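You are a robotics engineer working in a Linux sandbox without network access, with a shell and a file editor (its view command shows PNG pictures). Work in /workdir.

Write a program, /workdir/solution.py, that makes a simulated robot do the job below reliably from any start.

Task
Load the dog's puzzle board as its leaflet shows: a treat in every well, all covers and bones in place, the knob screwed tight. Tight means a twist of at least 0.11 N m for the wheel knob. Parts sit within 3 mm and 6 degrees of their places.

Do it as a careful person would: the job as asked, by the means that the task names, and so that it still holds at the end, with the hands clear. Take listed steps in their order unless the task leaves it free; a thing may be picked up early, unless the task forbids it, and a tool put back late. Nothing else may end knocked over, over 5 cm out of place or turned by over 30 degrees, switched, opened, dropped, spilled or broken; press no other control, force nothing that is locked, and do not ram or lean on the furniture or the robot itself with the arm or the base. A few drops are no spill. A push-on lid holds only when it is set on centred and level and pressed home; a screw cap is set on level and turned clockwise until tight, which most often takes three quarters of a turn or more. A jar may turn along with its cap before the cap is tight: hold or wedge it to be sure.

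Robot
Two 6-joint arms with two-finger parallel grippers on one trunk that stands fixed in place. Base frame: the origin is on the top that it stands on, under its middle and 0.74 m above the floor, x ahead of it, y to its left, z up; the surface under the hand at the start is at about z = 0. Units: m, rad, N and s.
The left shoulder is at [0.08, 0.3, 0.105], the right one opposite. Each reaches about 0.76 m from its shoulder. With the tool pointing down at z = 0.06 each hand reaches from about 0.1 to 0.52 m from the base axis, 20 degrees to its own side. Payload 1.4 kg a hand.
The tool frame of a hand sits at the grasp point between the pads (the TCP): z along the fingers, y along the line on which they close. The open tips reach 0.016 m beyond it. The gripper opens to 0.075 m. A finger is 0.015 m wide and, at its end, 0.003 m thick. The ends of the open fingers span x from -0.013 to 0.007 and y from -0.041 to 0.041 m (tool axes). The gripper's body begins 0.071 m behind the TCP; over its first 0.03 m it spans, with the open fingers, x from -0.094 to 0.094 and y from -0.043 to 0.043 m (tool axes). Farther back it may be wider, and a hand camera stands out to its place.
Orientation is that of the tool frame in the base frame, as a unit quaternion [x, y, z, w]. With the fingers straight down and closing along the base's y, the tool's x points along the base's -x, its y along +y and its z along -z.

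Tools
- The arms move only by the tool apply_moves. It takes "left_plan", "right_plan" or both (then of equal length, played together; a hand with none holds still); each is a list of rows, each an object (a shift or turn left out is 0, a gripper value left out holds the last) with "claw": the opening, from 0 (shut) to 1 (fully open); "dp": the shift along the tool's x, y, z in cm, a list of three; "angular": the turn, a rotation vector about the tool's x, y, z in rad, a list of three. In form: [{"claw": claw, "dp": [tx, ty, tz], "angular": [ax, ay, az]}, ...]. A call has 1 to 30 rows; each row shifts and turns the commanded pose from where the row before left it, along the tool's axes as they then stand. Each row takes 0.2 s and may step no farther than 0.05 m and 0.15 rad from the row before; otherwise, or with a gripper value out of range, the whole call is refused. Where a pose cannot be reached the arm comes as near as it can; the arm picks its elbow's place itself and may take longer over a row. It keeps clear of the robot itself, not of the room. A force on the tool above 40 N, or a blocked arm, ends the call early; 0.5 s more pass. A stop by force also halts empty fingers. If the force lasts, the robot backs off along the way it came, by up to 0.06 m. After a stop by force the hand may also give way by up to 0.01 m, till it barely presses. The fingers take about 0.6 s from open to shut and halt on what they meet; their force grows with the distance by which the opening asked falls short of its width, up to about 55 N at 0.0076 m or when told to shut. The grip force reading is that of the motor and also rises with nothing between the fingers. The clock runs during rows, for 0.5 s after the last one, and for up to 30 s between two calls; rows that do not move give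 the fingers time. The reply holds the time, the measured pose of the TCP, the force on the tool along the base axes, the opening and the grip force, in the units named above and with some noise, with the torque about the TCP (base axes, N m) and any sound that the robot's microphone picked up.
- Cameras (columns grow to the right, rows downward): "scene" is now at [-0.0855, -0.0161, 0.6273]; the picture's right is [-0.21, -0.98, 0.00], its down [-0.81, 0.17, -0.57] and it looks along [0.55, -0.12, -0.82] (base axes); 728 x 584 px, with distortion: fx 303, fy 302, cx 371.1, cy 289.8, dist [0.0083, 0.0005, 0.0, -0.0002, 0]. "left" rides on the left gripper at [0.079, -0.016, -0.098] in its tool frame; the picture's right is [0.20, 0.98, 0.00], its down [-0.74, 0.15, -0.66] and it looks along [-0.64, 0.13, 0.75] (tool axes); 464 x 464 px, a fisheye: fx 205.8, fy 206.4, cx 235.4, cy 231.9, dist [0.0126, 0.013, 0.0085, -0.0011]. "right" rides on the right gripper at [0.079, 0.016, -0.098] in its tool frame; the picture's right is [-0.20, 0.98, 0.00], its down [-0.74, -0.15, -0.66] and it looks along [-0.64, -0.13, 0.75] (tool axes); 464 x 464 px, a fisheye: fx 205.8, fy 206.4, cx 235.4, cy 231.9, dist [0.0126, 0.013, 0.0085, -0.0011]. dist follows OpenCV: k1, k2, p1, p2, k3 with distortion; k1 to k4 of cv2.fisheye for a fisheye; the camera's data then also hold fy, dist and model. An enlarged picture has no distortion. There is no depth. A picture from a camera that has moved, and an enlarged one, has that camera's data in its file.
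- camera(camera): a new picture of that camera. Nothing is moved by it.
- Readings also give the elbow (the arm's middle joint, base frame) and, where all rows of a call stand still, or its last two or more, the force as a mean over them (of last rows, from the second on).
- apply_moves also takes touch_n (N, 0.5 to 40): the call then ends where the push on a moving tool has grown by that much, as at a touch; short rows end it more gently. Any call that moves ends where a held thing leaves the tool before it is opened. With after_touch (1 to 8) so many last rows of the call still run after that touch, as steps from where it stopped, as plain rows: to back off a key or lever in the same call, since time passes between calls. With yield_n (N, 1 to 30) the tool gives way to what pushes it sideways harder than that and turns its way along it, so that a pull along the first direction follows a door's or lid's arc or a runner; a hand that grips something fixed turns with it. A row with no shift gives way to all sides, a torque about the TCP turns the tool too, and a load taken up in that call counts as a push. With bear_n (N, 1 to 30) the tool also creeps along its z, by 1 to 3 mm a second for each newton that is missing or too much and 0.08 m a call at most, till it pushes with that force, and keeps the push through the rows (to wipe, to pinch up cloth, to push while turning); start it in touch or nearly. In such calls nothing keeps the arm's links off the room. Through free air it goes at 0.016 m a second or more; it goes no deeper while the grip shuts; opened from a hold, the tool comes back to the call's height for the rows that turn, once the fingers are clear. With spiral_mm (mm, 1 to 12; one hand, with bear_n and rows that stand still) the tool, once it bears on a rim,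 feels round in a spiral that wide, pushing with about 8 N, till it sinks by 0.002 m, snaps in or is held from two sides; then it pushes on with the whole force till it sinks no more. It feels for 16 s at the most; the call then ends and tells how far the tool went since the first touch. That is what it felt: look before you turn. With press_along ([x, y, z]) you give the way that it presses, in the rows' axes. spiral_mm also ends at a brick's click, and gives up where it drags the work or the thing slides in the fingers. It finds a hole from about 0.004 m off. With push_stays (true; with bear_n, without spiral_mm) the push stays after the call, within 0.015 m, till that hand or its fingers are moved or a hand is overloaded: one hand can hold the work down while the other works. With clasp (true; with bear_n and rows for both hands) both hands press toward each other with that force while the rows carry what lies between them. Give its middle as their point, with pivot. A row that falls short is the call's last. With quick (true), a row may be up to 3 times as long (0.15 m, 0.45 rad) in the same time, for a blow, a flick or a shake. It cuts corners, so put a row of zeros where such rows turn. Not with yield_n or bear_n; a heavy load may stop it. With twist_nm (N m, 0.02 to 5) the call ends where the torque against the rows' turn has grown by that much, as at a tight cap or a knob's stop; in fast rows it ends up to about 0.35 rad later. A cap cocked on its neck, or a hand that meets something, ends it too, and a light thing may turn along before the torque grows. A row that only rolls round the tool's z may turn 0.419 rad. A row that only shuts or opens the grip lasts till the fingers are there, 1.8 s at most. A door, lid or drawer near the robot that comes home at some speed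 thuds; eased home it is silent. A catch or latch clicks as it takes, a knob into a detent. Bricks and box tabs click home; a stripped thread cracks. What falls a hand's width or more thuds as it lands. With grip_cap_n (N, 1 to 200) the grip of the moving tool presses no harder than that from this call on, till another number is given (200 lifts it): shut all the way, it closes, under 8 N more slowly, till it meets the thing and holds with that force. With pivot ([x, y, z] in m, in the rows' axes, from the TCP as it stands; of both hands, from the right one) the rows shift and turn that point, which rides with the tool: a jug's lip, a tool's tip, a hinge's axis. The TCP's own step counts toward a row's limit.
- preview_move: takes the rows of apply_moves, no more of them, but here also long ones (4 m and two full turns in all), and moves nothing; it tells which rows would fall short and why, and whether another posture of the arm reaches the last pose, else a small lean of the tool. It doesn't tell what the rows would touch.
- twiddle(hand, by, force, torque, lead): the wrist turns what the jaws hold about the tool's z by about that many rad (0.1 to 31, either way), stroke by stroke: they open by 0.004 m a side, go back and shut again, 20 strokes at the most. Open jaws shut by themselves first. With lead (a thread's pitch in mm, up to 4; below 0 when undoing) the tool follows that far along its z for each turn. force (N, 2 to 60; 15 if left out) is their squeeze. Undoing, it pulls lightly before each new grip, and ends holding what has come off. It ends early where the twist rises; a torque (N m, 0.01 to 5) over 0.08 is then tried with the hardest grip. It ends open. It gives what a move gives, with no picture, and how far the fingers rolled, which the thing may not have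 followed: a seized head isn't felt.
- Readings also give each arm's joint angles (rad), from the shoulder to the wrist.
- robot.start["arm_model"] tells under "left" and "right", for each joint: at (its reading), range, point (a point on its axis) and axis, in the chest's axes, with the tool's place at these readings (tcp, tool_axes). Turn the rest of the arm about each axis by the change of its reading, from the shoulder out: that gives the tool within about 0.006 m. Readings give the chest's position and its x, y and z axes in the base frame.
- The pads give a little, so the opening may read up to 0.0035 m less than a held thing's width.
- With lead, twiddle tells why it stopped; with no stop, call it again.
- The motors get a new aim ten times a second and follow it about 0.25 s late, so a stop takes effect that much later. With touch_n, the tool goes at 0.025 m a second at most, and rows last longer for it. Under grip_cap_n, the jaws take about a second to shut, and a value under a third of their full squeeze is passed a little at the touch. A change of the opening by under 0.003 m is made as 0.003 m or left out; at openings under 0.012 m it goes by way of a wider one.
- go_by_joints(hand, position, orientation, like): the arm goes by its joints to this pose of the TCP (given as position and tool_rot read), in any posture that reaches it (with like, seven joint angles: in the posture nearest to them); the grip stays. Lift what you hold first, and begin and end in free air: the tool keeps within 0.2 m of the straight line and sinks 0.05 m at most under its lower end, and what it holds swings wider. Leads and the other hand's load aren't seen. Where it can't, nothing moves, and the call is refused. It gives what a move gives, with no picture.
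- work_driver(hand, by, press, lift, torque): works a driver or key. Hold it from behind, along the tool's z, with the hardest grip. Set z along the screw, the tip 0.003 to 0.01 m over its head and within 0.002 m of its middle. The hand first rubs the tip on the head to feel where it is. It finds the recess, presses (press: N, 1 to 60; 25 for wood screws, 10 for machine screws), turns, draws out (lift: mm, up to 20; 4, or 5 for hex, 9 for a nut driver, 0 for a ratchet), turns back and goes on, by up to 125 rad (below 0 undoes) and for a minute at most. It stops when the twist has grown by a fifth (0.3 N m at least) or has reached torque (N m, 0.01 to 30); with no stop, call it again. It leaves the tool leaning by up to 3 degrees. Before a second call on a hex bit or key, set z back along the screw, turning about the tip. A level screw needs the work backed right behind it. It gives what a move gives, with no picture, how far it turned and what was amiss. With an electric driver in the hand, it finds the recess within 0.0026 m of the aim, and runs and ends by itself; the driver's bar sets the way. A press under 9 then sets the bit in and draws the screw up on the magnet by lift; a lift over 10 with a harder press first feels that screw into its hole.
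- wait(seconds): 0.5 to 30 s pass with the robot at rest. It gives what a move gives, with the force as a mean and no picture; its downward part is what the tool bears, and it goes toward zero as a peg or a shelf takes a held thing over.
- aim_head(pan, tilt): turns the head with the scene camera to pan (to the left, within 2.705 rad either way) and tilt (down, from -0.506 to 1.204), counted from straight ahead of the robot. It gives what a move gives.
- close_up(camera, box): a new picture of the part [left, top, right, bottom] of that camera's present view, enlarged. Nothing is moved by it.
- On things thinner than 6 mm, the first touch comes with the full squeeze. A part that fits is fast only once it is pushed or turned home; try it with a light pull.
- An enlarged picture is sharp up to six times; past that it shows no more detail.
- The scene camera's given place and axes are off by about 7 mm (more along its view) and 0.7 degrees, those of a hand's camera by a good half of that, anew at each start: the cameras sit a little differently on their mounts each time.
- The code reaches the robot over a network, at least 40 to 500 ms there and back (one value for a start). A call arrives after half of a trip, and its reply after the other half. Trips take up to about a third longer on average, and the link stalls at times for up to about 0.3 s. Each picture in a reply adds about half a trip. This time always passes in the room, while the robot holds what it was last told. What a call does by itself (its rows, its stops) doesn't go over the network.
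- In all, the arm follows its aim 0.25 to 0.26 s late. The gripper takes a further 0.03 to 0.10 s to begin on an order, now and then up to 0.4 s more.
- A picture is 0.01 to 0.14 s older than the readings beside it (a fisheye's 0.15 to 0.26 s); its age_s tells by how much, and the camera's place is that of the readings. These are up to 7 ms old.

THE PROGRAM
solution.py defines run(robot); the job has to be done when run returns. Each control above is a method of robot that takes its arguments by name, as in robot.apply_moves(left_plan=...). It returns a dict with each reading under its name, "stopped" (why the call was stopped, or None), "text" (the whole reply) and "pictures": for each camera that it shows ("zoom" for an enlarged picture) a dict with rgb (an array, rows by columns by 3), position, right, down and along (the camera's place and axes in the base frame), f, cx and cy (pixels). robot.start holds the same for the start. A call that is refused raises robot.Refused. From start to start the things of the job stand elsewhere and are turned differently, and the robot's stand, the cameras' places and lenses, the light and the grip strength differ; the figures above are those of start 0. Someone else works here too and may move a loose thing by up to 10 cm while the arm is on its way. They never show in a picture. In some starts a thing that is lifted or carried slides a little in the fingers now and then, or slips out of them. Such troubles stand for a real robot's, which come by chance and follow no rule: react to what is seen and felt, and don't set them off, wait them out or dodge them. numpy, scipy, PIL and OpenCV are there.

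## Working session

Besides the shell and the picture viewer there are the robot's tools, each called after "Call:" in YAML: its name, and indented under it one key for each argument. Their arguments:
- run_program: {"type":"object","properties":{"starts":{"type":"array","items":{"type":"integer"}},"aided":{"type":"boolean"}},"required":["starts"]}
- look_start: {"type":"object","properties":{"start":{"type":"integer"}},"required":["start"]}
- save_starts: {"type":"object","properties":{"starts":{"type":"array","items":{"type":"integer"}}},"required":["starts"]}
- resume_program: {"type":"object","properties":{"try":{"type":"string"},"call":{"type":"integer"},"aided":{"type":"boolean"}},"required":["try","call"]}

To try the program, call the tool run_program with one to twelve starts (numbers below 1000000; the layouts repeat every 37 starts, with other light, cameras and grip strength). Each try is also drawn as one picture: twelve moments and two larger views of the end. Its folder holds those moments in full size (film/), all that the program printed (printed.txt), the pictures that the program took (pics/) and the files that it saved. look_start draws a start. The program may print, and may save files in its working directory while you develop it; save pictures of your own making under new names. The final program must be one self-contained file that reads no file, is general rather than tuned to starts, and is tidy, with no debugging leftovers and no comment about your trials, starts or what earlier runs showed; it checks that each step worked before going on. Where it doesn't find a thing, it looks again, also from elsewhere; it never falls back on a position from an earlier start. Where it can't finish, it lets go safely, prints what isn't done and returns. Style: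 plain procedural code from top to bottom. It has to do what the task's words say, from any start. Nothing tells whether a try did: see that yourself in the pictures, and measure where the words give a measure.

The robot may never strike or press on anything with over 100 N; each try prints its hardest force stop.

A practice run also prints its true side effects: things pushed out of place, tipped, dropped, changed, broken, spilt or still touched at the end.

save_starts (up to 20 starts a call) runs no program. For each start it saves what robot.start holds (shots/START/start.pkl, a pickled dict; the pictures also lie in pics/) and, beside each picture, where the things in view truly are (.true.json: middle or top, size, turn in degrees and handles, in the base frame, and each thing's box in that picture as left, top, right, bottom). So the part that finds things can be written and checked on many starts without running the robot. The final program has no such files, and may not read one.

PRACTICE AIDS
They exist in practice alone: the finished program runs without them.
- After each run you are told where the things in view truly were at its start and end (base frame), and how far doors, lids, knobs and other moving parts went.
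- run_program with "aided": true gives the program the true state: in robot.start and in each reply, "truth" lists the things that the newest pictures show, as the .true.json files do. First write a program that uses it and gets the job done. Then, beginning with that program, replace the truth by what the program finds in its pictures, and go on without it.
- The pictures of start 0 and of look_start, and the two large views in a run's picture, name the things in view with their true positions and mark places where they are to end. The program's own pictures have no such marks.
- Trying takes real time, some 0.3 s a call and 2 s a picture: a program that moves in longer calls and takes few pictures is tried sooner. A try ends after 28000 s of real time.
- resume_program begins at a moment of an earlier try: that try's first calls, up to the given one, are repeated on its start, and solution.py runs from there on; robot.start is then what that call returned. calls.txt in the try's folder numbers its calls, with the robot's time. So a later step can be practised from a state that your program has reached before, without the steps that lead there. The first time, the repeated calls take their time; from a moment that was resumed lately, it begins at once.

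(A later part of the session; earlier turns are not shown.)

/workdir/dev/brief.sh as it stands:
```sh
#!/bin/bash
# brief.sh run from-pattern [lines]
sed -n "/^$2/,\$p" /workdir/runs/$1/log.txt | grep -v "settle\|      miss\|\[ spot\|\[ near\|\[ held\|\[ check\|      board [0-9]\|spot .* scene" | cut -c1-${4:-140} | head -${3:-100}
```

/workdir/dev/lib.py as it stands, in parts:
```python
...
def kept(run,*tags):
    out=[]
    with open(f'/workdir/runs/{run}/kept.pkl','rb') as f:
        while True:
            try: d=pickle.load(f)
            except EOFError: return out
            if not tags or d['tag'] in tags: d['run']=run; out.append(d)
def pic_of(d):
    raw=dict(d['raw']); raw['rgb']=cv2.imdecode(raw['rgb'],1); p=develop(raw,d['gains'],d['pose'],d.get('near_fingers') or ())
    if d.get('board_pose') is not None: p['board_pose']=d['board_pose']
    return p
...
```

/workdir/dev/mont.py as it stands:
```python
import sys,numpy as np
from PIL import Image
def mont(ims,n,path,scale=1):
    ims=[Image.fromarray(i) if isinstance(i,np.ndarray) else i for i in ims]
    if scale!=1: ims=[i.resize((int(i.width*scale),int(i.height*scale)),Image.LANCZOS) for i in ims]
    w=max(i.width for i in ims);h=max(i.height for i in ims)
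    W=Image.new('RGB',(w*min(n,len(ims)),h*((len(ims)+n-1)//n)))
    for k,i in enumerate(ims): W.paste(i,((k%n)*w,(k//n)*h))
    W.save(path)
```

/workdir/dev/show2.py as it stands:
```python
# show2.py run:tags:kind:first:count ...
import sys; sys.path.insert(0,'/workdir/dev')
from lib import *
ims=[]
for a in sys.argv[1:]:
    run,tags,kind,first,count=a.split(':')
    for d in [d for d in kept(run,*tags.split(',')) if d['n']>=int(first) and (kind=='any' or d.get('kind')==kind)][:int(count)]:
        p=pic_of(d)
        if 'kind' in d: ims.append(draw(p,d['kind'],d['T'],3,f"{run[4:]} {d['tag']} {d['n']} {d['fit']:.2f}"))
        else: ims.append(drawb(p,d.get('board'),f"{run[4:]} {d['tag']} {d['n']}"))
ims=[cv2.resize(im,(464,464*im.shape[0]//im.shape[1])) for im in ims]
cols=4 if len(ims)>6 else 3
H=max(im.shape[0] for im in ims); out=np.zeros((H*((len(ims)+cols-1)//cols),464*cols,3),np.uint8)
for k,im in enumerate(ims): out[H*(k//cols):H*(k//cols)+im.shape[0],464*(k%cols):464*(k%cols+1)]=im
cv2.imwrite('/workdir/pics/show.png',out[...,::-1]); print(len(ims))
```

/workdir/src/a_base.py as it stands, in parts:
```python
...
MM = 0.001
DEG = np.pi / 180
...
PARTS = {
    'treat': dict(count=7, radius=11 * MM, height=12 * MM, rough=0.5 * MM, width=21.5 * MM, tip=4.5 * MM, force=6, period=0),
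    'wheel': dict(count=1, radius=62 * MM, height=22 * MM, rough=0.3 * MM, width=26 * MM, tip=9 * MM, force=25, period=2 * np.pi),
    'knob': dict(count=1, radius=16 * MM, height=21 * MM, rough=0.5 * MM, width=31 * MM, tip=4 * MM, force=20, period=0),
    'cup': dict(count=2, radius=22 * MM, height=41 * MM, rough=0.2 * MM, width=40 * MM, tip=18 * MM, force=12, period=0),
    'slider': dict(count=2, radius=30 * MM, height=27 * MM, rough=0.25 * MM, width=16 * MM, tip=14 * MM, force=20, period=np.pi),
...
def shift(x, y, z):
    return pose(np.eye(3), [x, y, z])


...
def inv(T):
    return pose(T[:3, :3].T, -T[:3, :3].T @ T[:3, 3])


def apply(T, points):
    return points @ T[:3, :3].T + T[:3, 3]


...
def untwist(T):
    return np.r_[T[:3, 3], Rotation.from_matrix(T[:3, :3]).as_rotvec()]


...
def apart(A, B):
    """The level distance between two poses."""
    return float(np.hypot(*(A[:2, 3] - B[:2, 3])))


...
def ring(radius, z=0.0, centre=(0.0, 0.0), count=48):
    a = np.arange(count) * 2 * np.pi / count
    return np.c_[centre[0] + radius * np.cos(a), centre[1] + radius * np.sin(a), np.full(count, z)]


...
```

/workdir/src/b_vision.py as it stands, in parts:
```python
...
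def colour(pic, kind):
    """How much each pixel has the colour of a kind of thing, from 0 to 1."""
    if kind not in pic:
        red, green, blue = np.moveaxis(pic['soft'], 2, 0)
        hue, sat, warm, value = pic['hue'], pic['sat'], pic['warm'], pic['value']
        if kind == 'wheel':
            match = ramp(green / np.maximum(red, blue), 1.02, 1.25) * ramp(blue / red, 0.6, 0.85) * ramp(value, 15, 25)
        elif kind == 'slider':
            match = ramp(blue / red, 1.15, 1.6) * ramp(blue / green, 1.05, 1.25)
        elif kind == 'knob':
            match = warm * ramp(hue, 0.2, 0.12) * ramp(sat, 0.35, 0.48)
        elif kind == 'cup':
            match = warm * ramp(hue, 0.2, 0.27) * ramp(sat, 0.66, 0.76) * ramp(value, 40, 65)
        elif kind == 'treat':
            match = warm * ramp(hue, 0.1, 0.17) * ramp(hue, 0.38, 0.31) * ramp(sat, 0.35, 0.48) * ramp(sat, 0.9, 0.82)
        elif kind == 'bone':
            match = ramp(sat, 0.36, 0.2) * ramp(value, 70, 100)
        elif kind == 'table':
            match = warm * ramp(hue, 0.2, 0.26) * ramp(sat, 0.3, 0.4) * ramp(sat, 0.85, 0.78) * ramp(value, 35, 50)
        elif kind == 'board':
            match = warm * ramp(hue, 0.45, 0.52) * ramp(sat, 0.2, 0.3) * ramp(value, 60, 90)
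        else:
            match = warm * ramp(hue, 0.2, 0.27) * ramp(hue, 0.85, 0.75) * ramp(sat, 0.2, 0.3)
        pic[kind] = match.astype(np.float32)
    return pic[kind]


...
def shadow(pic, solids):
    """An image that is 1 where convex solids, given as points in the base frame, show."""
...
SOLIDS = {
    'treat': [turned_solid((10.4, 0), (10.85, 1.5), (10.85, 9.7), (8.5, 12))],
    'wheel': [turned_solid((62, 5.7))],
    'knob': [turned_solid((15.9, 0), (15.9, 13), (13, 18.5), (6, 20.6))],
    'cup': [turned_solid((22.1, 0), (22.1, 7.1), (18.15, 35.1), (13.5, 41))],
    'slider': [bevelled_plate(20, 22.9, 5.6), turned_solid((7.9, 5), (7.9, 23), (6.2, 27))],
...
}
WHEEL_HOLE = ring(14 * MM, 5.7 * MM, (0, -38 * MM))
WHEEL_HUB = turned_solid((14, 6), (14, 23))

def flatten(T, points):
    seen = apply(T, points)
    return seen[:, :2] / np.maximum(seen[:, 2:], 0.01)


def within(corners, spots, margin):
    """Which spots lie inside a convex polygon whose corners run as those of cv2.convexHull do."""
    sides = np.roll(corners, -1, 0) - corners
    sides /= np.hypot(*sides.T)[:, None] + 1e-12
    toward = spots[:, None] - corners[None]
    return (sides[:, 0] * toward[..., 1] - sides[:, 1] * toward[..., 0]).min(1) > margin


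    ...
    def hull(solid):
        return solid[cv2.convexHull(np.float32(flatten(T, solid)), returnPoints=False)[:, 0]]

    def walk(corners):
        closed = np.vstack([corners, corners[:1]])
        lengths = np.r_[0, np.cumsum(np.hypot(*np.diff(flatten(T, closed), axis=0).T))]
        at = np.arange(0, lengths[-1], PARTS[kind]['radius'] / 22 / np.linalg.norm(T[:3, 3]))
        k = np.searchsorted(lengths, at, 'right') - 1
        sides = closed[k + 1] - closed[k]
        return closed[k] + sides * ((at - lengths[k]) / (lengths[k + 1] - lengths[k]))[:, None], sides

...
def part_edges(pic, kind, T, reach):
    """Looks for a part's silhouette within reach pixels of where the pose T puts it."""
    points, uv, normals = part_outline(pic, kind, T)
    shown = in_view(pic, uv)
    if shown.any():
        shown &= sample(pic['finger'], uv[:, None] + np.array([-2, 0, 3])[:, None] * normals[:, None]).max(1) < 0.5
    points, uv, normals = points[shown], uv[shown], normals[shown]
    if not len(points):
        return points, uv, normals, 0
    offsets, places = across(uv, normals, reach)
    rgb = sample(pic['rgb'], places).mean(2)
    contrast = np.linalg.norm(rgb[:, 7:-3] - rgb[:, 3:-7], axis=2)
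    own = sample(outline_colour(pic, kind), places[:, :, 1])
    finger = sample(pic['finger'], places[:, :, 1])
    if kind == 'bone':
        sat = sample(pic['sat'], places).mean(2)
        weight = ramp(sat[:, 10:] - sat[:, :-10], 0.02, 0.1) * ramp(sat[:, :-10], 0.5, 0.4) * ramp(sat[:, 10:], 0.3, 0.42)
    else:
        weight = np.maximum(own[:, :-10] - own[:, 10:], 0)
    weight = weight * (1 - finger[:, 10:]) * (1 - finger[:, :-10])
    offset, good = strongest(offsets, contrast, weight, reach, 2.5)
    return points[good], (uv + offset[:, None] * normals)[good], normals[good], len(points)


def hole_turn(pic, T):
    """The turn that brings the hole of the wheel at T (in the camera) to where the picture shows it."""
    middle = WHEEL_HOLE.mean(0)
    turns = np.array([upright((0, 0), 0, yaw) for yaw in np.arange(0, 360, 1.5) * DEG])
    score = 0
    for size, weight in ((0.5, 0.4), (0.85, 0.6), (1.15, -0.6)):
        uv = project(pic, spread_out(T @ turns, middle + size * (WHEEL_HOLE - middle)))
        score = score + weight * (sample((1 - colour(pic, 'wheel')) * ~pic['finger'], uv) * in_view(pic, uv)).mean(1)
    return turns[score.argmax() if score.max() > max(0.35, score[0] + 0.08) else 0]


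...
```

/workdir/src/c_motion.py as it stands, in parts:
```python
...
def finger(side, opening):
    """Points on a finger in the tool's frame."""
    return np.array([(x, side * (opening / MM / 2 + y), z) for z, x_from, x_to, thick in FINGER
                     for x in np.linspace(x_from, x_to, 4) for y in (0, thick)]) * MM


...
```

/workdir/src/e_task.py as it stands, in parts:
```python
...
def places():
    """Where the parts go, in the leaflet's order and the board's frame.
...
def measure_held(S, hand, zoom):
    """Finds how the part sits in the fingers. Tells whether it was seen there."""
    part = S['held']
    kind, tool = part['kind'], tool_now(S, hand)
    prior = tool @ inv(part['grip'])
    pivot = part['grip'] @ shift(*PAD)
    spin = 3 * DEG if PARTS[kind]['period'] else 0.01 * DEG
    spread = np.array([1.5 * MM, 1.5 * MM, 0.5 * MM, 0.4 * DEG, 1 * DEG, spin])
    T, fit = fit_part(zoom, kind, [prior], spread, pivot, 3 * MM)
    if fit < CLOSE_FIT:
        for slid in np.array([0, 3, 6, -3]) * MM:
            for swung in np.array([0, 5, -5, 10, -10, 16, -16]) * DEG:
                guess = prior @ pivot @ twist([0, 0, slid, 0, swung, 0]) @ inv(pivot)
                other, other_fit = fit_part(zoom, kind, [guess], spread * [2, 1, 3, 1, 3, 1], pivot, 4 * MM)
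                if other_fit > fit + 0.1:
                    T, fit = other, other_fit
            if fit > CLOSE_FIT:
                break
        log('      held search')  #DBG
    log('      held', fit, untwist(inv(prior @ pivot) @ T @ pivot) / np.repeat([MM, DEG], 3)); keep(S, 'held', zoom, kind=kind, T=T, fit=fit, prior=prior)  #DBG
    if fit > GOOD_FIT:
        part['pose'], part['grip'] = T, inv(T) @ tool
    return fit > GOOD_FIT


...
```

View /workdir/pics/show.png

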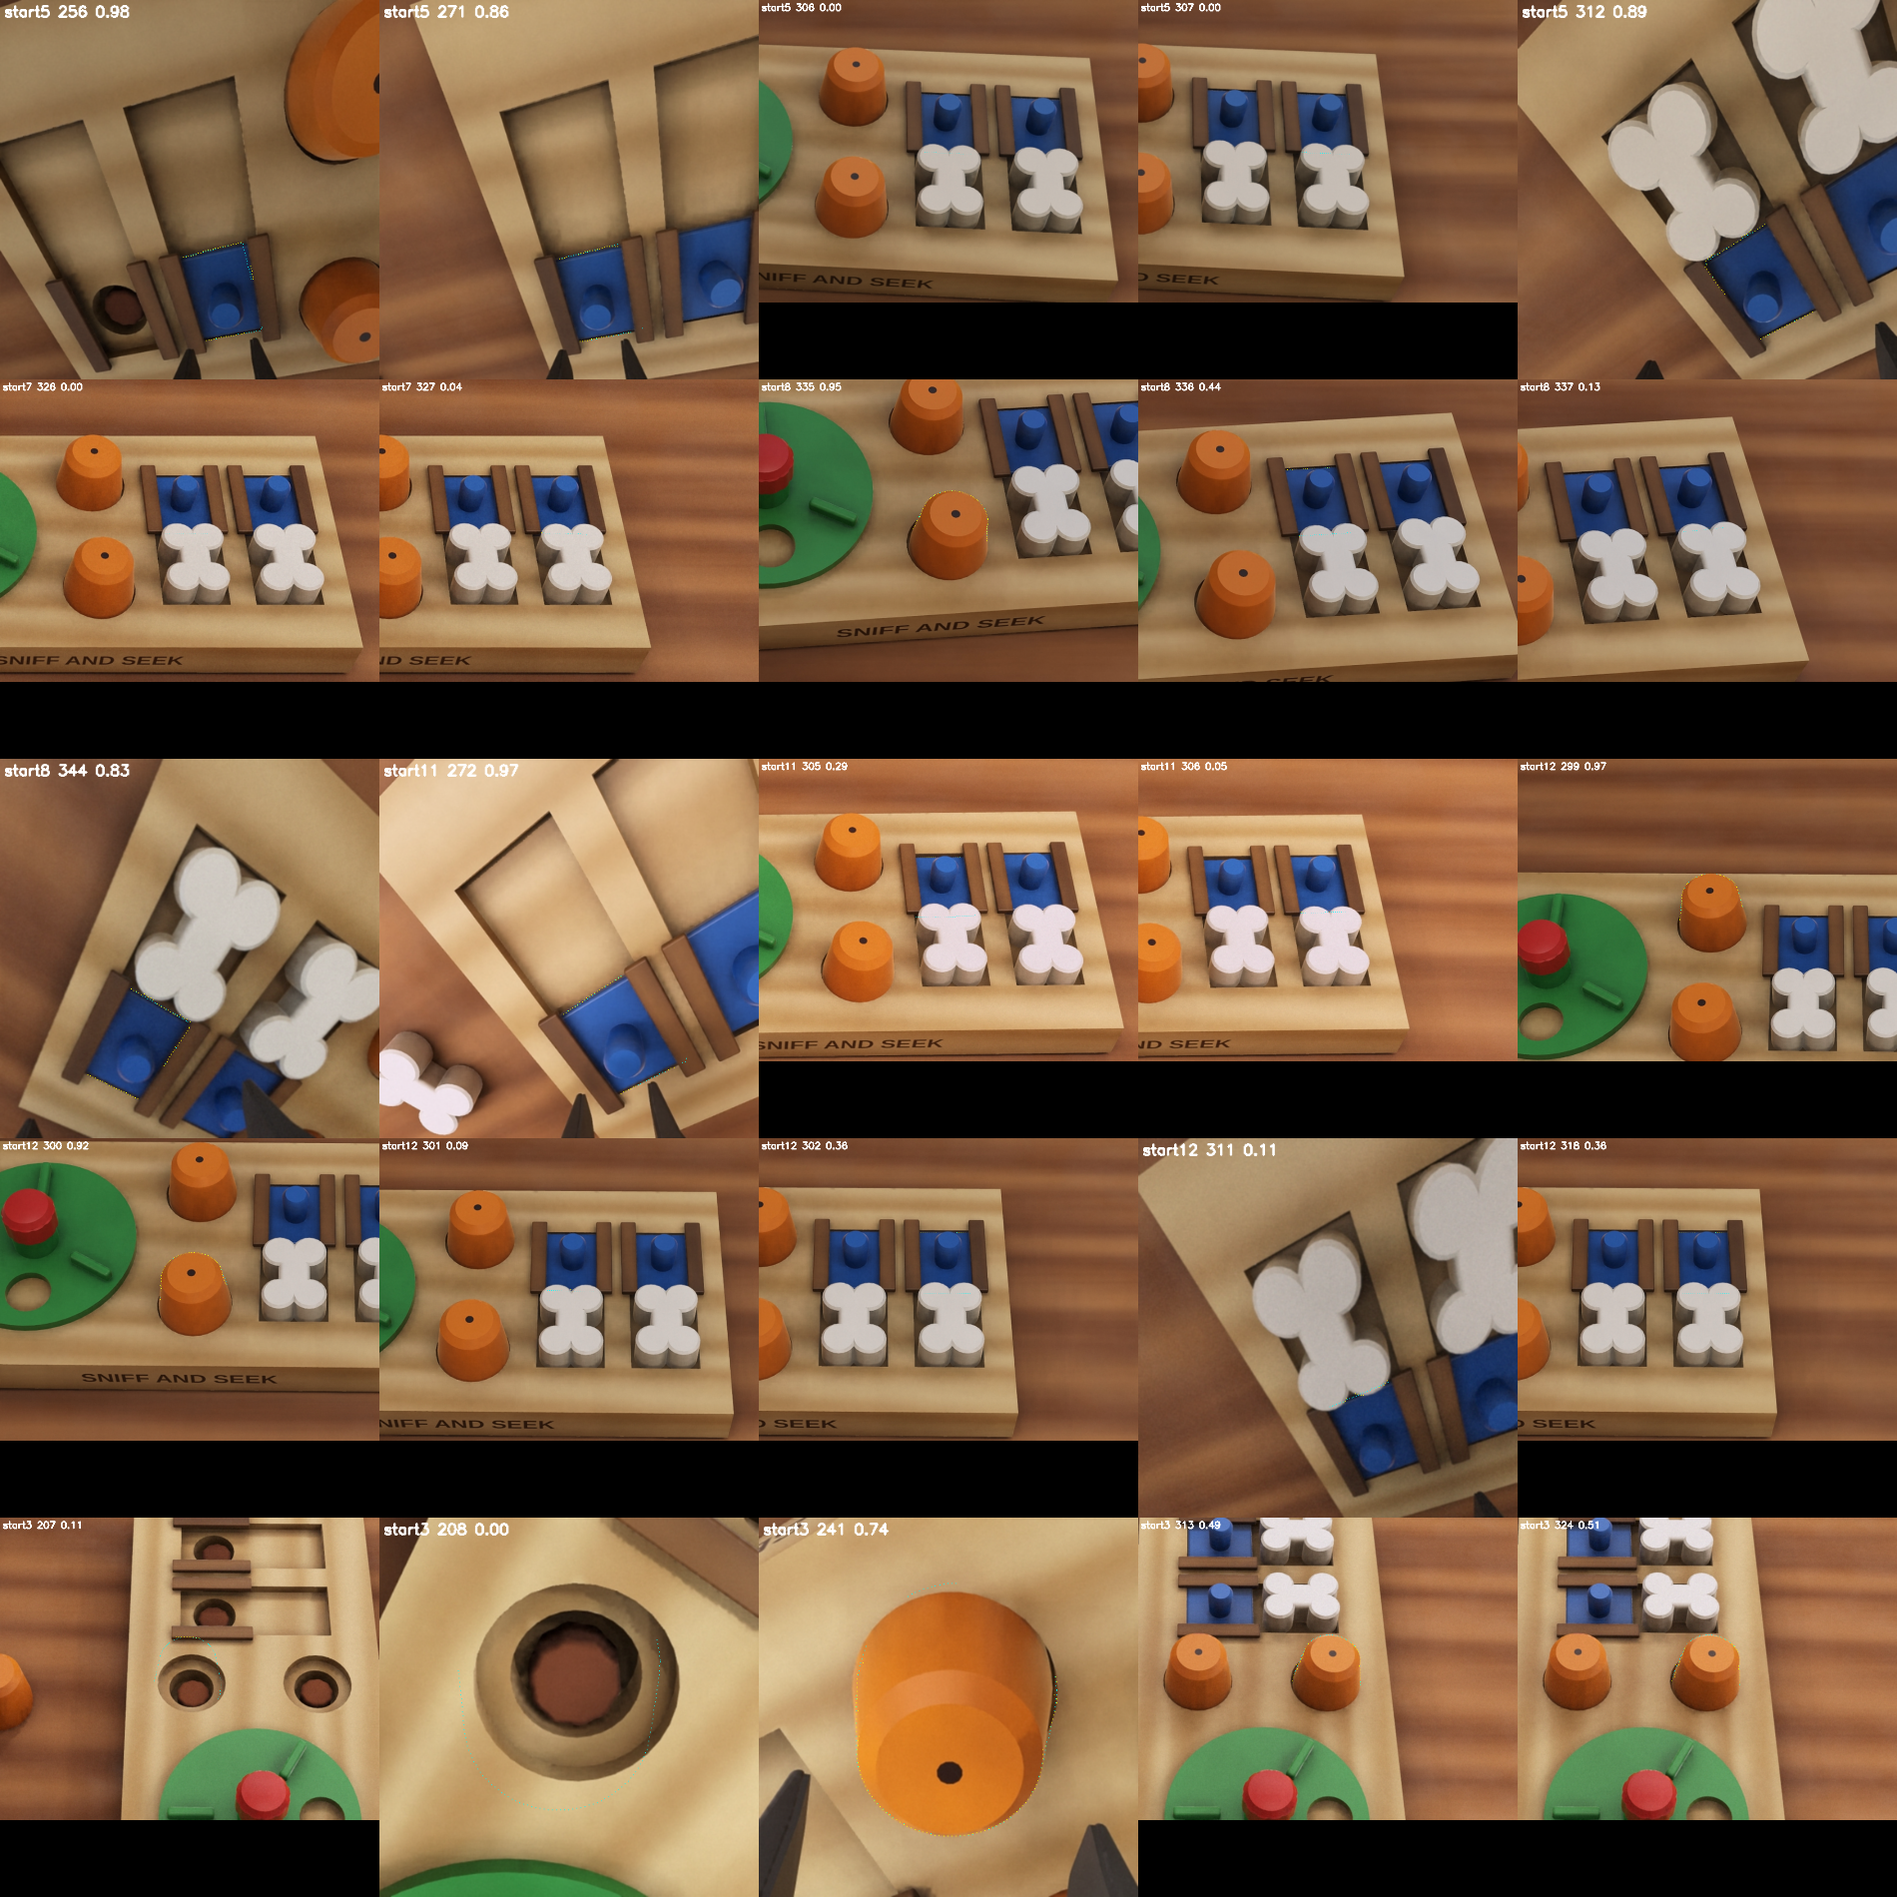

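```bash
cd /workdir/dev && cat > region.py <<'E'
from lib import *
def region(pic,kind,T,others):
    per_m=pic['f']/np.linalg.norm(T[:3,3]-pic['pose'][:3,3])
    mask=shadow(pic,[apply(T,solid) for solid in SOLIDS[kind]])
    away=(cv2.distanceTransform(np.uint8(mask==0),cv2.DIST_L2,5)+2)/per_m
    same=shadow(pic,[apply(P@shift(*d),solid) for k,P in others if k==kind for solid in SOLIDS[k] for d in ring(2*MM,count=4)])
    free=(1-shadow(pic,[apply(P,solid) for k,P in others for solid in SOLIDS[k]]))*~pic['finger']
    own=colour(pic,kind)>0.5
    rim=(away>1.5*MM)&(away<4*MM)&(same==0)&(mask==0)
    return (own*mask*free).sum()/max((mask*free).sum(),1), (own*rim).sum()/per_m**2/MM**2
P=places()
for kind in sys.argv[1].split(','):
  print(kind)
  for r in (0,1,2,3,5,6,7,8,9,10,11,12,13):
    try: ds=kept(f'018_start{r}','check')
    except FileNotFoundError: continue
    for d in ds:
        if d['kind']!=kind: continue
        p=pic_of(d); B=d['board_pose']; place=min([x for x in P if x['kind']==kind],key=lambda x:apart(B@x['rest'],d['prior']))
        late=d['hand'] is None or d['time']>max([e['time'] for e in ds if e['kind']=='bone' and e['hand']][:2],default=1e9)
        others=[(x['kind'],B@x['rest']) for x in (P if late else P[:P.index(place)]) if x is not place and x['kind']!='treat']
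        T=d['prior']
        sh=[region(p,kind,T@shift(*v),others)[1] for v in np.array([(3,0,0),(-3,0,0),(0,3,0),(0,-3,0),(0,0,-4)])*MM]
        a,b=region(p,kind,T,others)
        print(r,d['n'],d['hand'] or 'head',f"fit {d['fit']:.2f} fill {a:.2f} spill {b:.0f} | shifted",np.round(sh).astype(int))
E
python region.py slider,cup | paste - - | column -t -s$'\t'
```

```text
bash: column: command not found
```

```bash
cd /workdir/dev && python region.py slider,cup | sed 's/ shifted//; s/fit //' | paste - - 
```

```text
slider	1 245 right 0.86 fill 0.73 spill 0 | [ 0  0 28 37 20]
1 284 right 0.89 fill 0.72 spill 0 | [ 0  0 21 48 21]	2 252 left 1.00 fill 0.72 spill 0 | [ 0  0 16  0  7]
2 267 right 0.97 fill 0.76 spill 0 | [ 0  0 31 56  9]	2 298 head 1.00 fill 0.66 spill 0 | [ 0  0 11  0  0]
2 299 head 1.00 fill 0.65 spill 0 | [ 0  0 13  0  0]	3 256 right 1.00 fill 0.73 spill 0 | [ 0  0 25 44 29]
3 271 right 1.00 fill 0.72 spill 0 | [ 0  0 32  0 24]	3 314 head 1.00 fill 0.63 spill 0 | [ 0  4 14 27  4]
3 315 head 0.93 fill 0.62 spill 0 | [ 0 16 39 25 19]	5 256 right 0.98 fill 0.72 spill 0 | [ 0  0  8 50 35]
5 258 right 0.79 fill 0.71 spill 0 | [ 0  0  8 51 31]	5 271 right 0.86 fill 0.72 spill 0 | [ 0  0 19 46 31]
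5 273 right 0.98 fill 0.72 spill 0 | [ 0  0 15 46 32]	5 306 head 0.00 fill 0.73 spill 0 | [ 0  0  0 53 60]
5 307 head 0.00 fill 0.72 spill 0 | [ 0  0  0 50 58]	5 310 right 0.96 fill 0.68 spill 0 | [ 2  0 33 61  0]
5 312 right 0.89 fill 0.71 spill 0 | [ 0  0  1 47 26]	7 276 right 0.85 fill 0.72 spill 0 | [ 0  0  4 50 35]
7 293 right 0.86 fill 0.69 spill 0 | [ 0  0 18 43 16]	7 326 head 0.00 fill 0.71 spill 0 | [ 0  0  0 43 55]
7 327 head 0.04 fill 0.70 spill 0 | [ 0  0  0 40 52]	7 330 right 1.00 fill 0.68 spill 0 | [12  0 34 52  6]
7 332 right 0.84 fill 0.72 spill 0 | [ 0  0 16 48 26]	8 276 right 0.90 fill 0.72 spill 0 | [ 0  0  9 52 30]
8 303 right 0.92 fill 0.73 spill 0 | [ 0  0 25 56 27]	8 336 head 0.44 fill 0.72 spill 0 | [ 0  0  0 53 41]
8 337 head 0.13 fill 0.70 spill 0 | [ 0  0  0 53 50]	8 342 right 1.00 fill 0.68 spill 0 | [ 3  0 35 60  0]
8 344 right 0.83 fill 0.70 spill 0 | [ 0  0  3 42 18]	11 261 right 1.00 fill 0.73 spill 0 | [ 0  0 66  6  0]
11 272 right 0.97 fill 0.70 spill 0 | [ 0  0  5 46 21]	11 274 right 1.00 fill 0.72 spill 0 | [ 0  0  7 49 40]
11 305 head 0.29 fill 0.68 spill 0 | [0 0 0 6 8]	11 306 head 0.05 fill 0.70 spill 0 | [ 0  0  0 45 49]
11 309 right 1.00 fill 0.68 spill 0 | [18  0 81  7 14]	11 311 right 0.82 fill 0.72 spill 0 | [ 0  0  2 48 26]
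12 239 left 1.00 fill 0.71 spill 0 | [ 0  0 15 48 41]	12 266 right 1.00 fill 0.73 spill 0 | [ 0  0 17 49 37]
12 301 head 0.09 fill 0.75 spill 0 | [ 0  0  0 49 50]	12 302 head 0.36 fill 0.74 spill 0 | [ 0  0  0 44 47]
12 309 left 0.87 fill 0.69 spill 0 | [ 0  3  1 42 19]	12 311 right 0.11 fill 0.74 spill 0 | [ 0  0  0 42 39]
12 318 head 0.36 fill 0.74 spill 0 | [ 0  0  0 44 47]	12 319 right 1.00 fill 0.69 spill 0 | [ 0 11 38 55  3]
13 221 left 1.00 fill 0.71 spill 0 | [ 0  0 16  0  7]	13 240 right 1.00 fill 0.71 spill 0 | [ 0  0 15  0  2]
cup	0 200 right 0.82 fill 0.90 spill 0 | [ 7 22 42 61 13]
0 216 head 0.02 fill 0.01 spill 0 | [0 0 0 0 0]	0 217 right 0.02 fill 0.00 spill 0 | [0 0 0 0 0]
1 203 right 0.67 fill 0.88 spill 0 | [14 60  2 20 34]	1 216 left 0.66 fill 0.88 spill 0 | [81 25  8 82 77]
2 206 right 0.77 fill 0.89 spill 0 | [48 28 38  6 36]	2 217 left 0.60 fill 0.88 spill 0 | [67  0 59 40 28]
2 296 head 0.86 fill 0.85 spill 0 | [ 8 30 23  0  7]	2 297 head 0.82 fill 0.66 spill 0 | [39  6 20  0 14]
3 207 head 0.11 fill 0.00 spill 0 | [0 0 0 0 0]	3 208 left 0.00 fill 0.00 spill 0 | [0 0 0 0 0]
3 224 left 0.69 fill 0.86 spill 0 | [ 0 62 60 39 56]	3 241 left 0.74 fill 0.81 spill 14 | [ 64  62   0 109 109]
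3 243 right 0.66 fill 0.85 spill 0 | [ 1 34 84  5 38]	3 312 head 0.70 fill 0.57 spill 0 | [ 0  9 26 12  8]
3 313 head 0.49 fill 0.56 spill 0 | [ 0  2 61  3  5]	3 324 head 0.51 fill 0.56 spill 0 | [ 0  2 59  3  5]
5 216 right 0.78 fill 0.89 spill 0 | [ 84   0  43 100  78]	5 243 left 0.67 fill 0.84 spill 0 | [ 0 22 39 18 22]
5 304 head 0.89 fill 0.60 spill 0 | [32 14  0  9 11]	5 305 head 0.77 fill 0.56 spill 0 | [16  6  0  1  0]
7 212 right 0.80 fill 0.90 spill 0 | [50 31  8 37 19]	7 229 right 0.90 fill 0.91 spill 0 | [78  9 31 71 26]
7 324 head 0.85 fill 0.83 spill 0 | [35 23  0 18 25]	7 325 head 0.80 fill 0.85 spill 0 | [27 34  0 41 43]
8 234 right 0.83 fill 0.90 spill 0 | [47 25 53 21  6]	8 265 left 0.74 fill 0.87 spill 0 | [ 7 84  0 27 41]
8 334 head 0.91 fill 0.83 spill 0 | [ 7 48  0 18 24]	8 335 head 0.95 fill 0.83 spill 0 | [ 0 65  0 19 16]
8 340 right 0.61 fill 0.87 spill 0 | [ 1 60 36 38 27]	9 239 left 0.47 fill 0.63 spill 0 | [ 2 30 25  3  5]
9 250 head 0.92 fill 0.81 spill 0 | [ 7 37  0  0  0]	11 229 right 0.84 fill 0.90 spill 0 | [64  1 49 75 73]
11 248 right 0.90 fill 0.91 spill 0 | [43 39 77  3 43]	11 303 head 0.89 fill 0.84 spill 0 | [30 37  0 31 44]
11 304 head 0.82 fill 0.82 spill 0 | [ 6 41  0  8  7]	12 213 left 0.76 fill 0.89 spill 0 | [28  0 23 74 24]
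12 228 left 0.78 fill 0.85 spill 0 | [41 27 39 38  0]	12 299 head 0.97 fill 0.84 spill 0 | [ 5 60  0 33 42]
12 300 head 0.92 fill 0.83 spill 0 | [13 24  0 23 15]	12 305 left 0.81 fill 0.89 spill 0 | [34 19 30 68  1]
12 307 left 0.81 fill 0.89 spill 0 | [48 10 17 51 34]	13 193 left 0.81 fill 0.88 spill 0 | [80 25 16  0 16]
13 208 left 0.75 fill 0.88 spill 0 | [20 24 21  9  4]	
```

```bash
cd /workdir && cp -r src /tmp/src_018 && python - <<'E'
import sys; sys.path.insert(0,'dev'); from ed import *
sub(B,'''WHEEL_HOLE = ring(14 * MM, 5.7 * MM, (0, -38 * MM))
''','''HOLES = {'wheel': ring(14 * MM, 5.7 * MM, (0, -38 * MM)), 'cup': ring(2.4 * MM, 41 * MM)}
''')
sub(B,'''    if kind == 'wheel':
        points, sides = walk(hull(WHEEL_HOLE))
        keep = ~within(flatten(T, hull(WHEEL_HUB)), flatten(T, points), -0.002)
        pieces.append((points[keep], -sides[keep]))
''','''    if kind in HOLES and inv(T)[2, 3] > PARTS[kind]['height'] + 0.3 * np.linalg.norm(T[:3, 3]):
        points, sides = walk(hull(HOLES[kind]))
        keep = ~within(flatten(T, hull(WHEEL_HUB)), flatten(T, points), -0.002) | (kind != 'wheel')
        pieces.append((points[keep], -sides[keep]))
''')
sub(B,'''    middle = WHEEL_HOLE.mean(0)
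''','''    middle = HOLES['wheel'].mean(0)
''')
sub(B,'''(WHEEL_HOLE - middle)''','''(HOLES['wheel'] - middle)''')
sub(B,'''    weight = weight * (1 - finger[:, 10:])''','''    weight = np.maximum(weight, pic.get('any_edge', 0)) * (1 - finger[:, 10:])''')
sub(E_,'''    prior = tool @ inv(part['grip'])
    pivot''','''    prior = tool @ inv(part['grip'])
    zoom['any_edge'] = ANY
    pivot''')
E
cd dev; cat > held_eval.py <<'E'
from lib import *
import lib
res={}
for r in (1,5,8,9,11):
    for d in kept(f'018_start{r}','held'):
        if d['kind'] not in sys.argv[1].split(','): continue
        p=pic_of(d); out=[]
        for ANY in (0,0.06,0.12):
            lib.ANY=ANY
            S=dict(held=dict(kind=d['kind'],grip=inv(d['prior'])@d['tool'],pose=d['prior'])); lib.tool_now=lambda S,h: d['tool']
            got={}; lib.keep=lambda S,tag,pic,**m: got.update(m)
            measure_held(S,d['hand'],p); out.append((got['fit'],got['T']))
        ch=[untwist(inv(d['T'])@T)/np.repeat([MM,DEG],3) for _,T in out]
        res.setdefault((d['kind'],r),[]).append([d['fit']]+[f for f,_ in out]+[np.linalg.norm(c[:3]) for c in ch])
        if max(np.linalg.norm(c[:3]) for c in ch)>1.0: print(r,d['n'],d['kind'],round(d['fit'],2),[round(f,2) for f,_ in out],ch[0].round(1),ch[2].round(1))
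for k,v in res.items(): print(k,len(v),np.mean(v,0),np.min(v,0)[:4])
E
python held_eval.py cup,slider,knob,bone,wheel
```

```text
1 244 slider 0.61 [0.64, 0.8, 0.77] [-0.   0.  -0.1  0.   0.  -0. ] [ 0.1  1.8  0.8  0.5 -0.1 -0.2]
1 255 slider 0.97 [0.98, 0.98, 0.75] [ 0.2  0.3 -0.7  0.5  0.6  0.6] [ 0.1  2.2 -0.6  0.8  0.6  0.7]
1 257 slider 0.86 [0.87, 0.87, 0.81] [ 0.   0.  -0.   0.1 -0.  -0. ] [ 0.   1.8  0.4  1.3 -0.1 -0.1]
1 259 slider 0.85 [0.85, 0.8, 0.79] [-0.   0.2 -0.1 -1.   0.   0. ] [ 0.   2.5  1.1 -6.9 -0.1  0. ]
1 269 slider 0.7 [0.72, 0.78, 0.79] [-0.   0.1 -0.2  0.2  0.   0. ] [ 0.   3.  -1.8  3.  -0.   0.1]
1 271 slider 0.84 [0.86, 0.84, 0.77] [ 0.   0.  -0.   0.1 -0.  -0. ] [-0.   1.8  0.1  0.5 -0.   0.1]
1 273 slider 0.69 [0.76, 0.71, 0.75] [-0.   1.1 -1.6  2.   0.1 -0.1] [ 0.   1.6  0.1 -0.3 -0.1 -0. ]
1 275 slider 0.79 [0.79, 0.8, 0.84] [ 0. -0.  0. -0.  0. -0.] [ 0.   1.9  0.3  1.7 -0.  -0.1]
1 283 slider 0.76 [0.73, 0.89, 0.81] [-0. -0.  0. -0. -0. -0.] [ 0.   1.6  0.7  0.2 -0.1  0. ]
5 230 cup 0.63 [0.59, 0.86, 0.87] [ 1.1  1.7  1.   6.1 -2.3 -0. ] [ 0.8  1.7  1.   6.2 -1.8  0. ]
5 232 cup 0.47 [0.57, 0.71, 0.74] [ 1.1  2.5  0.6  6.5 -2.2 -0. ] [ 0.4  0.5  0.4  2.2 -0.8 -0. ]
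5 234 cup 0.49 [0.56, 0.72, 0.74] [ 1.   1.7  1.   5.9 -2.1 -0. ] [ 0.3  0.1  0.5  1.7 -0.7 -0. ]
5 236 cup 0.54 [0.61, 0.74, 0.77] [ 0.7  2.3  0.5  6.  -1.5  0. ] [ 0.1  0.3  0.3  1.6 -0.2  0. ]
5 238 cup 0.59 [0.54, 0.61, 0.79] [ 0.   0.  -0.   0.1 -0.   0. ] [ 0.  -0.1  1.   2.6 -0.1  0. ]
5 242 cup 0.32 [0.29, 0.56, 0.8] [ 0.3  1.1 -0.7  1.3 -0.5 -0. ] [ 0.6  0.7  7.8  3.2 -0.5  0. ]
5 255 slider 0.87 [0.89, 0.89, 0.76] [-0.1 -0.   0.2  0.3 -0.  -0. ] [-0.4  1.4  1.4  0.1 -0.1 -0. ]
5 270 slider 0.68 [0.74, 0.68, 0.76] [-0.1  1.4  2.2  2.2 -0.1 -0.1] [ 0.  -2.3 -0.4 -0.7 -0.  -0.1]
8 233 cup 0.57 [0.55, 0.68, 0.66] [ 1.6 -1.7  3.3  0.5 -0.3  0.1] [ 1.7 -1.8  3.7  0.5 -0.2  0.1]
8 246 cup 0.68 [0.63, 0.9, 0.94] [ 0.5  2.7  0.5  6.8 -0.9  0. ] [ 0.4  2.6  0.5  6.6 -0.7  0. ]
8 248 cup 0.57 [0.63, 0.71, 0.8] [ 0.5  3.   0.4  7.  -0.9  0. ] [ 0.3  0.4  0.2  1.5 -0.5 -0. ]
8 252 cup 0.64 [0.57, 0.76, 0.81] [ 0.   0.1 -0.1  0.  -0.1 -0. ] [ 0.5  1.1 -0.1  1.9 -1.  -0.1]
8 260 cup 0.5 [0.54, 0.67, 0.74] [-0.  -0.   0.7  1.7  0.4 -0. ] [-0.1 -0.2  1.1  1.9  0.6  0. ]
8 262 cup 0.54 [0.55, 0.7, 0.76] [-0.  -0.   0.6  1.7  0.4 -0. ] [-0.1 -0.2  1.1  2.   0.6  0. ]
8 264 cup 0.17 [0.17, 0.64, 0.81] [ 0.   0.4  0.1  0.7 -0.7 -0. ] [-0.6 -0.3  1.3  1.3  0.2  0. ]
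8 275 slider 0.75 [0.74, 0.74, 0.83] [ 0.  -0.  -0.1  0.  -0.1 -0. ] [-0.1 -1.5  1.  -0.1 -0.  -0.1]
8 286 slider 0.65 [0.69, 0.75, 0.8] [-0.1  0.3  0.3 -0.4 -0.1 -0.1] [ 0.1 -4.8 -1.8  5.3  0.9  0.5]
8 292 slider 0.67 [0.71, 0.93, 0.84] [-0.1  0.7 -1.3  6.7  1.2 -0.4] [ 0.5  1.1 -3.8  0.   0.1 -0.9]
8 302 slider 0.78 [0.74, 0.74, 0.79] [ 0.1  0.1  0.3 -0.  -0.1  0.2] [ 0.1 -1.7  1.1 -2.7 -0.6  0.3]
9 224 cup 0.51 [0.49, 0.53, 0.76] [ 0.1  0.  -0.1 -0.  -0.   0. ] [-0.7 -0.4  2.1 -0.7 -3.8 -0.1]
9 228 cup 0.5 [0.45, 0.56, 0.65] [-0.2 -0.   0.2 -0.  -0.1 -0. ] [-0.5 -0.1  0.9  0.4 -0.8  0.1]
9 230 cup 0.38 [0.38, 0.44, 0.61] [ 0.2 -0.   0.1 -0.1 -0.9 -0. ] [-0.1 -0.3  1.9 -0.3 -4.8 -0. ]
9 232 cup 0.51 [0.48, 0.51, 0.63] [ 0.  0. -0.  0.  0.  0.] [-0.7 -0.2  0.9  0.1 -0.3  0. ]
9 238 cup 0.4 [0.34, 0.35, 0.6] [ 0.5  0.   0.1  0.1 -0.6  0. ] [5.2 0.8 4.1 0.8 1.4 0.2]
('wheel', 1) 6 [0.96 0.97 0.97 0.98 0.01 0.01 0.01] [0.93 0.92 0.92 0.94]
('knob', 1) 3 [0.8  0.8  0.86 0.88 0.01 0.09 0.1 ] [0.79 0.79 0.85 0.88]
('cup', 1) 8 [0.74 0.76 0.88 0.91 0.32 0.31 0.3 ] [0.62 0.68 0.84 0.85]
('slider', 1) 29 [0.88 0.89 0.9  0.89 0.15 0.31 0.75] [0.61 0.64 0.71 0.75]
('bone', 1) 4 [0.94 0.94 0.95 0.96 0.01 0.02 0.02] [0.91 0.91 0.92 0.94]
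('wheel', 5) 5 [0.93 0.95 0.95 0.95 0.01 0.01 0.  ] [0.82 0.87 0.87 0.82]
('knob', 5) 4 [0.84 0.84 0.89 0.89 0.01 0.07 0.07] [0.83 0.83 0.88 0.88]
('cup', 5) 15 [0.64 0.64 0.78 0.85 1.05 1.14 1.23] [0.32 0.29 0.56 0.74]
('slider', 5) 8 [0.93 0.94 0.94 0.93 0.38 0.27 0.56] [0.68 0.74 0.68 0.76]
('bone', 5) 7 [0.9  0.89 0.96 0.97 0.01 0.01 0.01] [0.71 0.7  0.87 0.91]
('wheel', 8) 3 [0.97 0.97 0.97 0.97 0.01 0.01 0.01] [0.94 0.95 0.95 0.95]
('knob', 8) 5 [0.6  0.6  0.73 0.82 0.07 0.11 0.12] [0.57 0.57 0.7  0.79]
('cup', 8) 21 [0.62 0.62 0.76 0.83 0.8  0.78 0.9 ] [0.17 0.17 0.63 0.66]
('slider', 8) 14 [0.82 0.83 0.86 0.87 0.18 0.3  0.98] [0.65 0.69 0.74 0.79]
('bone', 8) 7 [0.86 0.86 0.88 0.93 0.02 0.01 0.01] [0.71 0.71 0.75 0.84]
('wheel', 9) 15 [0.97 0.97 0.97 0.97 0.01 0.01 0.01] [0.95 0.95 0.95 0.95]
('knob', 9) 3 [0.88 0.89 0.89 0.9  0.01 0.01 0.01] [0.84 0.86 0.87 0.86]
('cup', 9) 9 [0.49 0.45 0.51 0.65 0.21 1.53 1.68] [0.38 0.34 0.35 0.57]
('wheel', 11) 3 [0.96 0.96 0.96 0.96 0.01 0.01 0.01] [0.95 0.95 0.96 0.95]
('knob', 11) 5 [0.83 0.83 0.84 0.88 0.02 0.02 0.04] [0.8  0.79 0.81 0.84]
('cup', 11) 12 [0.76 0.77 0.83 0.84 0.48 0.5  0.5 ] [0.62 0.71 0.75 0.76]
('slider', 11) 7 [0.94 0.96 0.98 0.98 0.04 0.17 0.2 ] [0.81 0.87 0.94 0.94]
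('bone', 11) 6 [0.91 0.92 0.97 0.98 0.   0.05 0.06] [0.67 0.67 0.88 0.92]
```

```bash
cd /workdir/dev; ./brief.sh 018_start5 "cup 2" 48 | grep -v "held search"; python show2.py 018_start5:near,held,check:cup:219:12
```

```text
cup 2 time 865.7 call 507
  plan left 0.16 tilt 0.0 turn 70.0 from [483.45 199.8   -2.26] via False
    travel left risk 28.61 height 0.06 in 0.0
    spot cup left [478.85 197.4 ] 0.0 fit 1.0 vs [-4.4, -6.7, 0.7, 0.0]
    near look 0.99 [0.09 0.26 0.43] vs [-4.3, -6.4, 1.2, 0.0]
    gripped 37.9 10.9
    travel left risk 0.0 height 0.14 in 0.0
      held 0.8 [-0.64  0.02  0.04  0.28  0.18  0.  ]
     miss [-2.16  1.85 16.71 -0.23 -0.29 -0.09]
      held 0.67 [-0.2   0.07  0.27  0.21  0.28  0.  ]
     miss [ 0.12  0.53 -0.85 -0.12  0.1   0.12]
      held 0.69 [-0.12 -0.    0.18  0.11  0.17  0.  ]
     miss [ 1.89  0.13  3.13 -0.24 -0.36  0.03]
      held 0.7 [-0.19  0.06  0.21  0.1   0.43  0.  ]
     miss [-0.15 -0.53  0.4  -0.35 -0.08  0.04]
      pressed [0.33 0.03 5.64] [-1.7, 2.9, 2.3]
      held 0.63 [-0.    0.05 -0.03 -0.27  4.58  0.01]
     miss [-0.8  -2.09  0.27 -4.42  2.11 -0.07]
      pressed [ 0.21 -0.58  7.68] [1.0, 0.4, 3.9]
      held 0.47 [ 0.1  -0.07 -0.09  0.17 -0.71 -0.  ]
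     miss [ 0.29 -1.72 -0.01 -5.29  1.99  0.06]
      pressed [ 0.43 -0.57  8.23] [0.6, 0.2, 4.5]
      held 0.49 [-0.11  0.03 -0.09 -0.   -0.54  0.  ]
     miss [ 0.07 -1.77 -0.08 -4.77  1.71  0.25]
      pressed [ 0.61 -0.25  8.48] [0.9, 0.7, 3.7]
      held 0.54 [ 0.07 -0.08 -0.49  0.21 -0.55 -0.  ]
     miss [ 0.54 -1.58  0.2  -4.11  0.69 -0.31]
   STUCK cup 2
    travel left risk 0.0 height 0.1 in 0.0
      held 0.59 [-0.32  0.1   0.33 -0.17 -2.52 -0.  ]
     miss [ 0.39  2.01  9.5   1.85 -0.64  0.46]
      held 0.43 [ 0.05 -0.05  0.01 -0.15 -0.27 -0.  ]
     miss [ 0.25  0.25  0.1  -0.14  0.02  0.09]
      pressed [-0.58 -0.27  5.96] [2.1, -1.9, 2.8]
      held 0.32 [ 1.15  0.22  6.62 -0.06  0.98  0.  ]
     miss [ 0.68 -0.03  0.31  0.36  0.06  0.11]
     check left cup 2 0.67 [-0.03 -0.68  0.04 -0.37  0.37 -0.  ] vs [-6.9, -0.9, 0.5, 0.0]
slider 1 time 953.6 call 570
  plan right 0.0 tilt 0.0 turn 90.0 from [ 134.05 -144.14    1.29] via False
12
```

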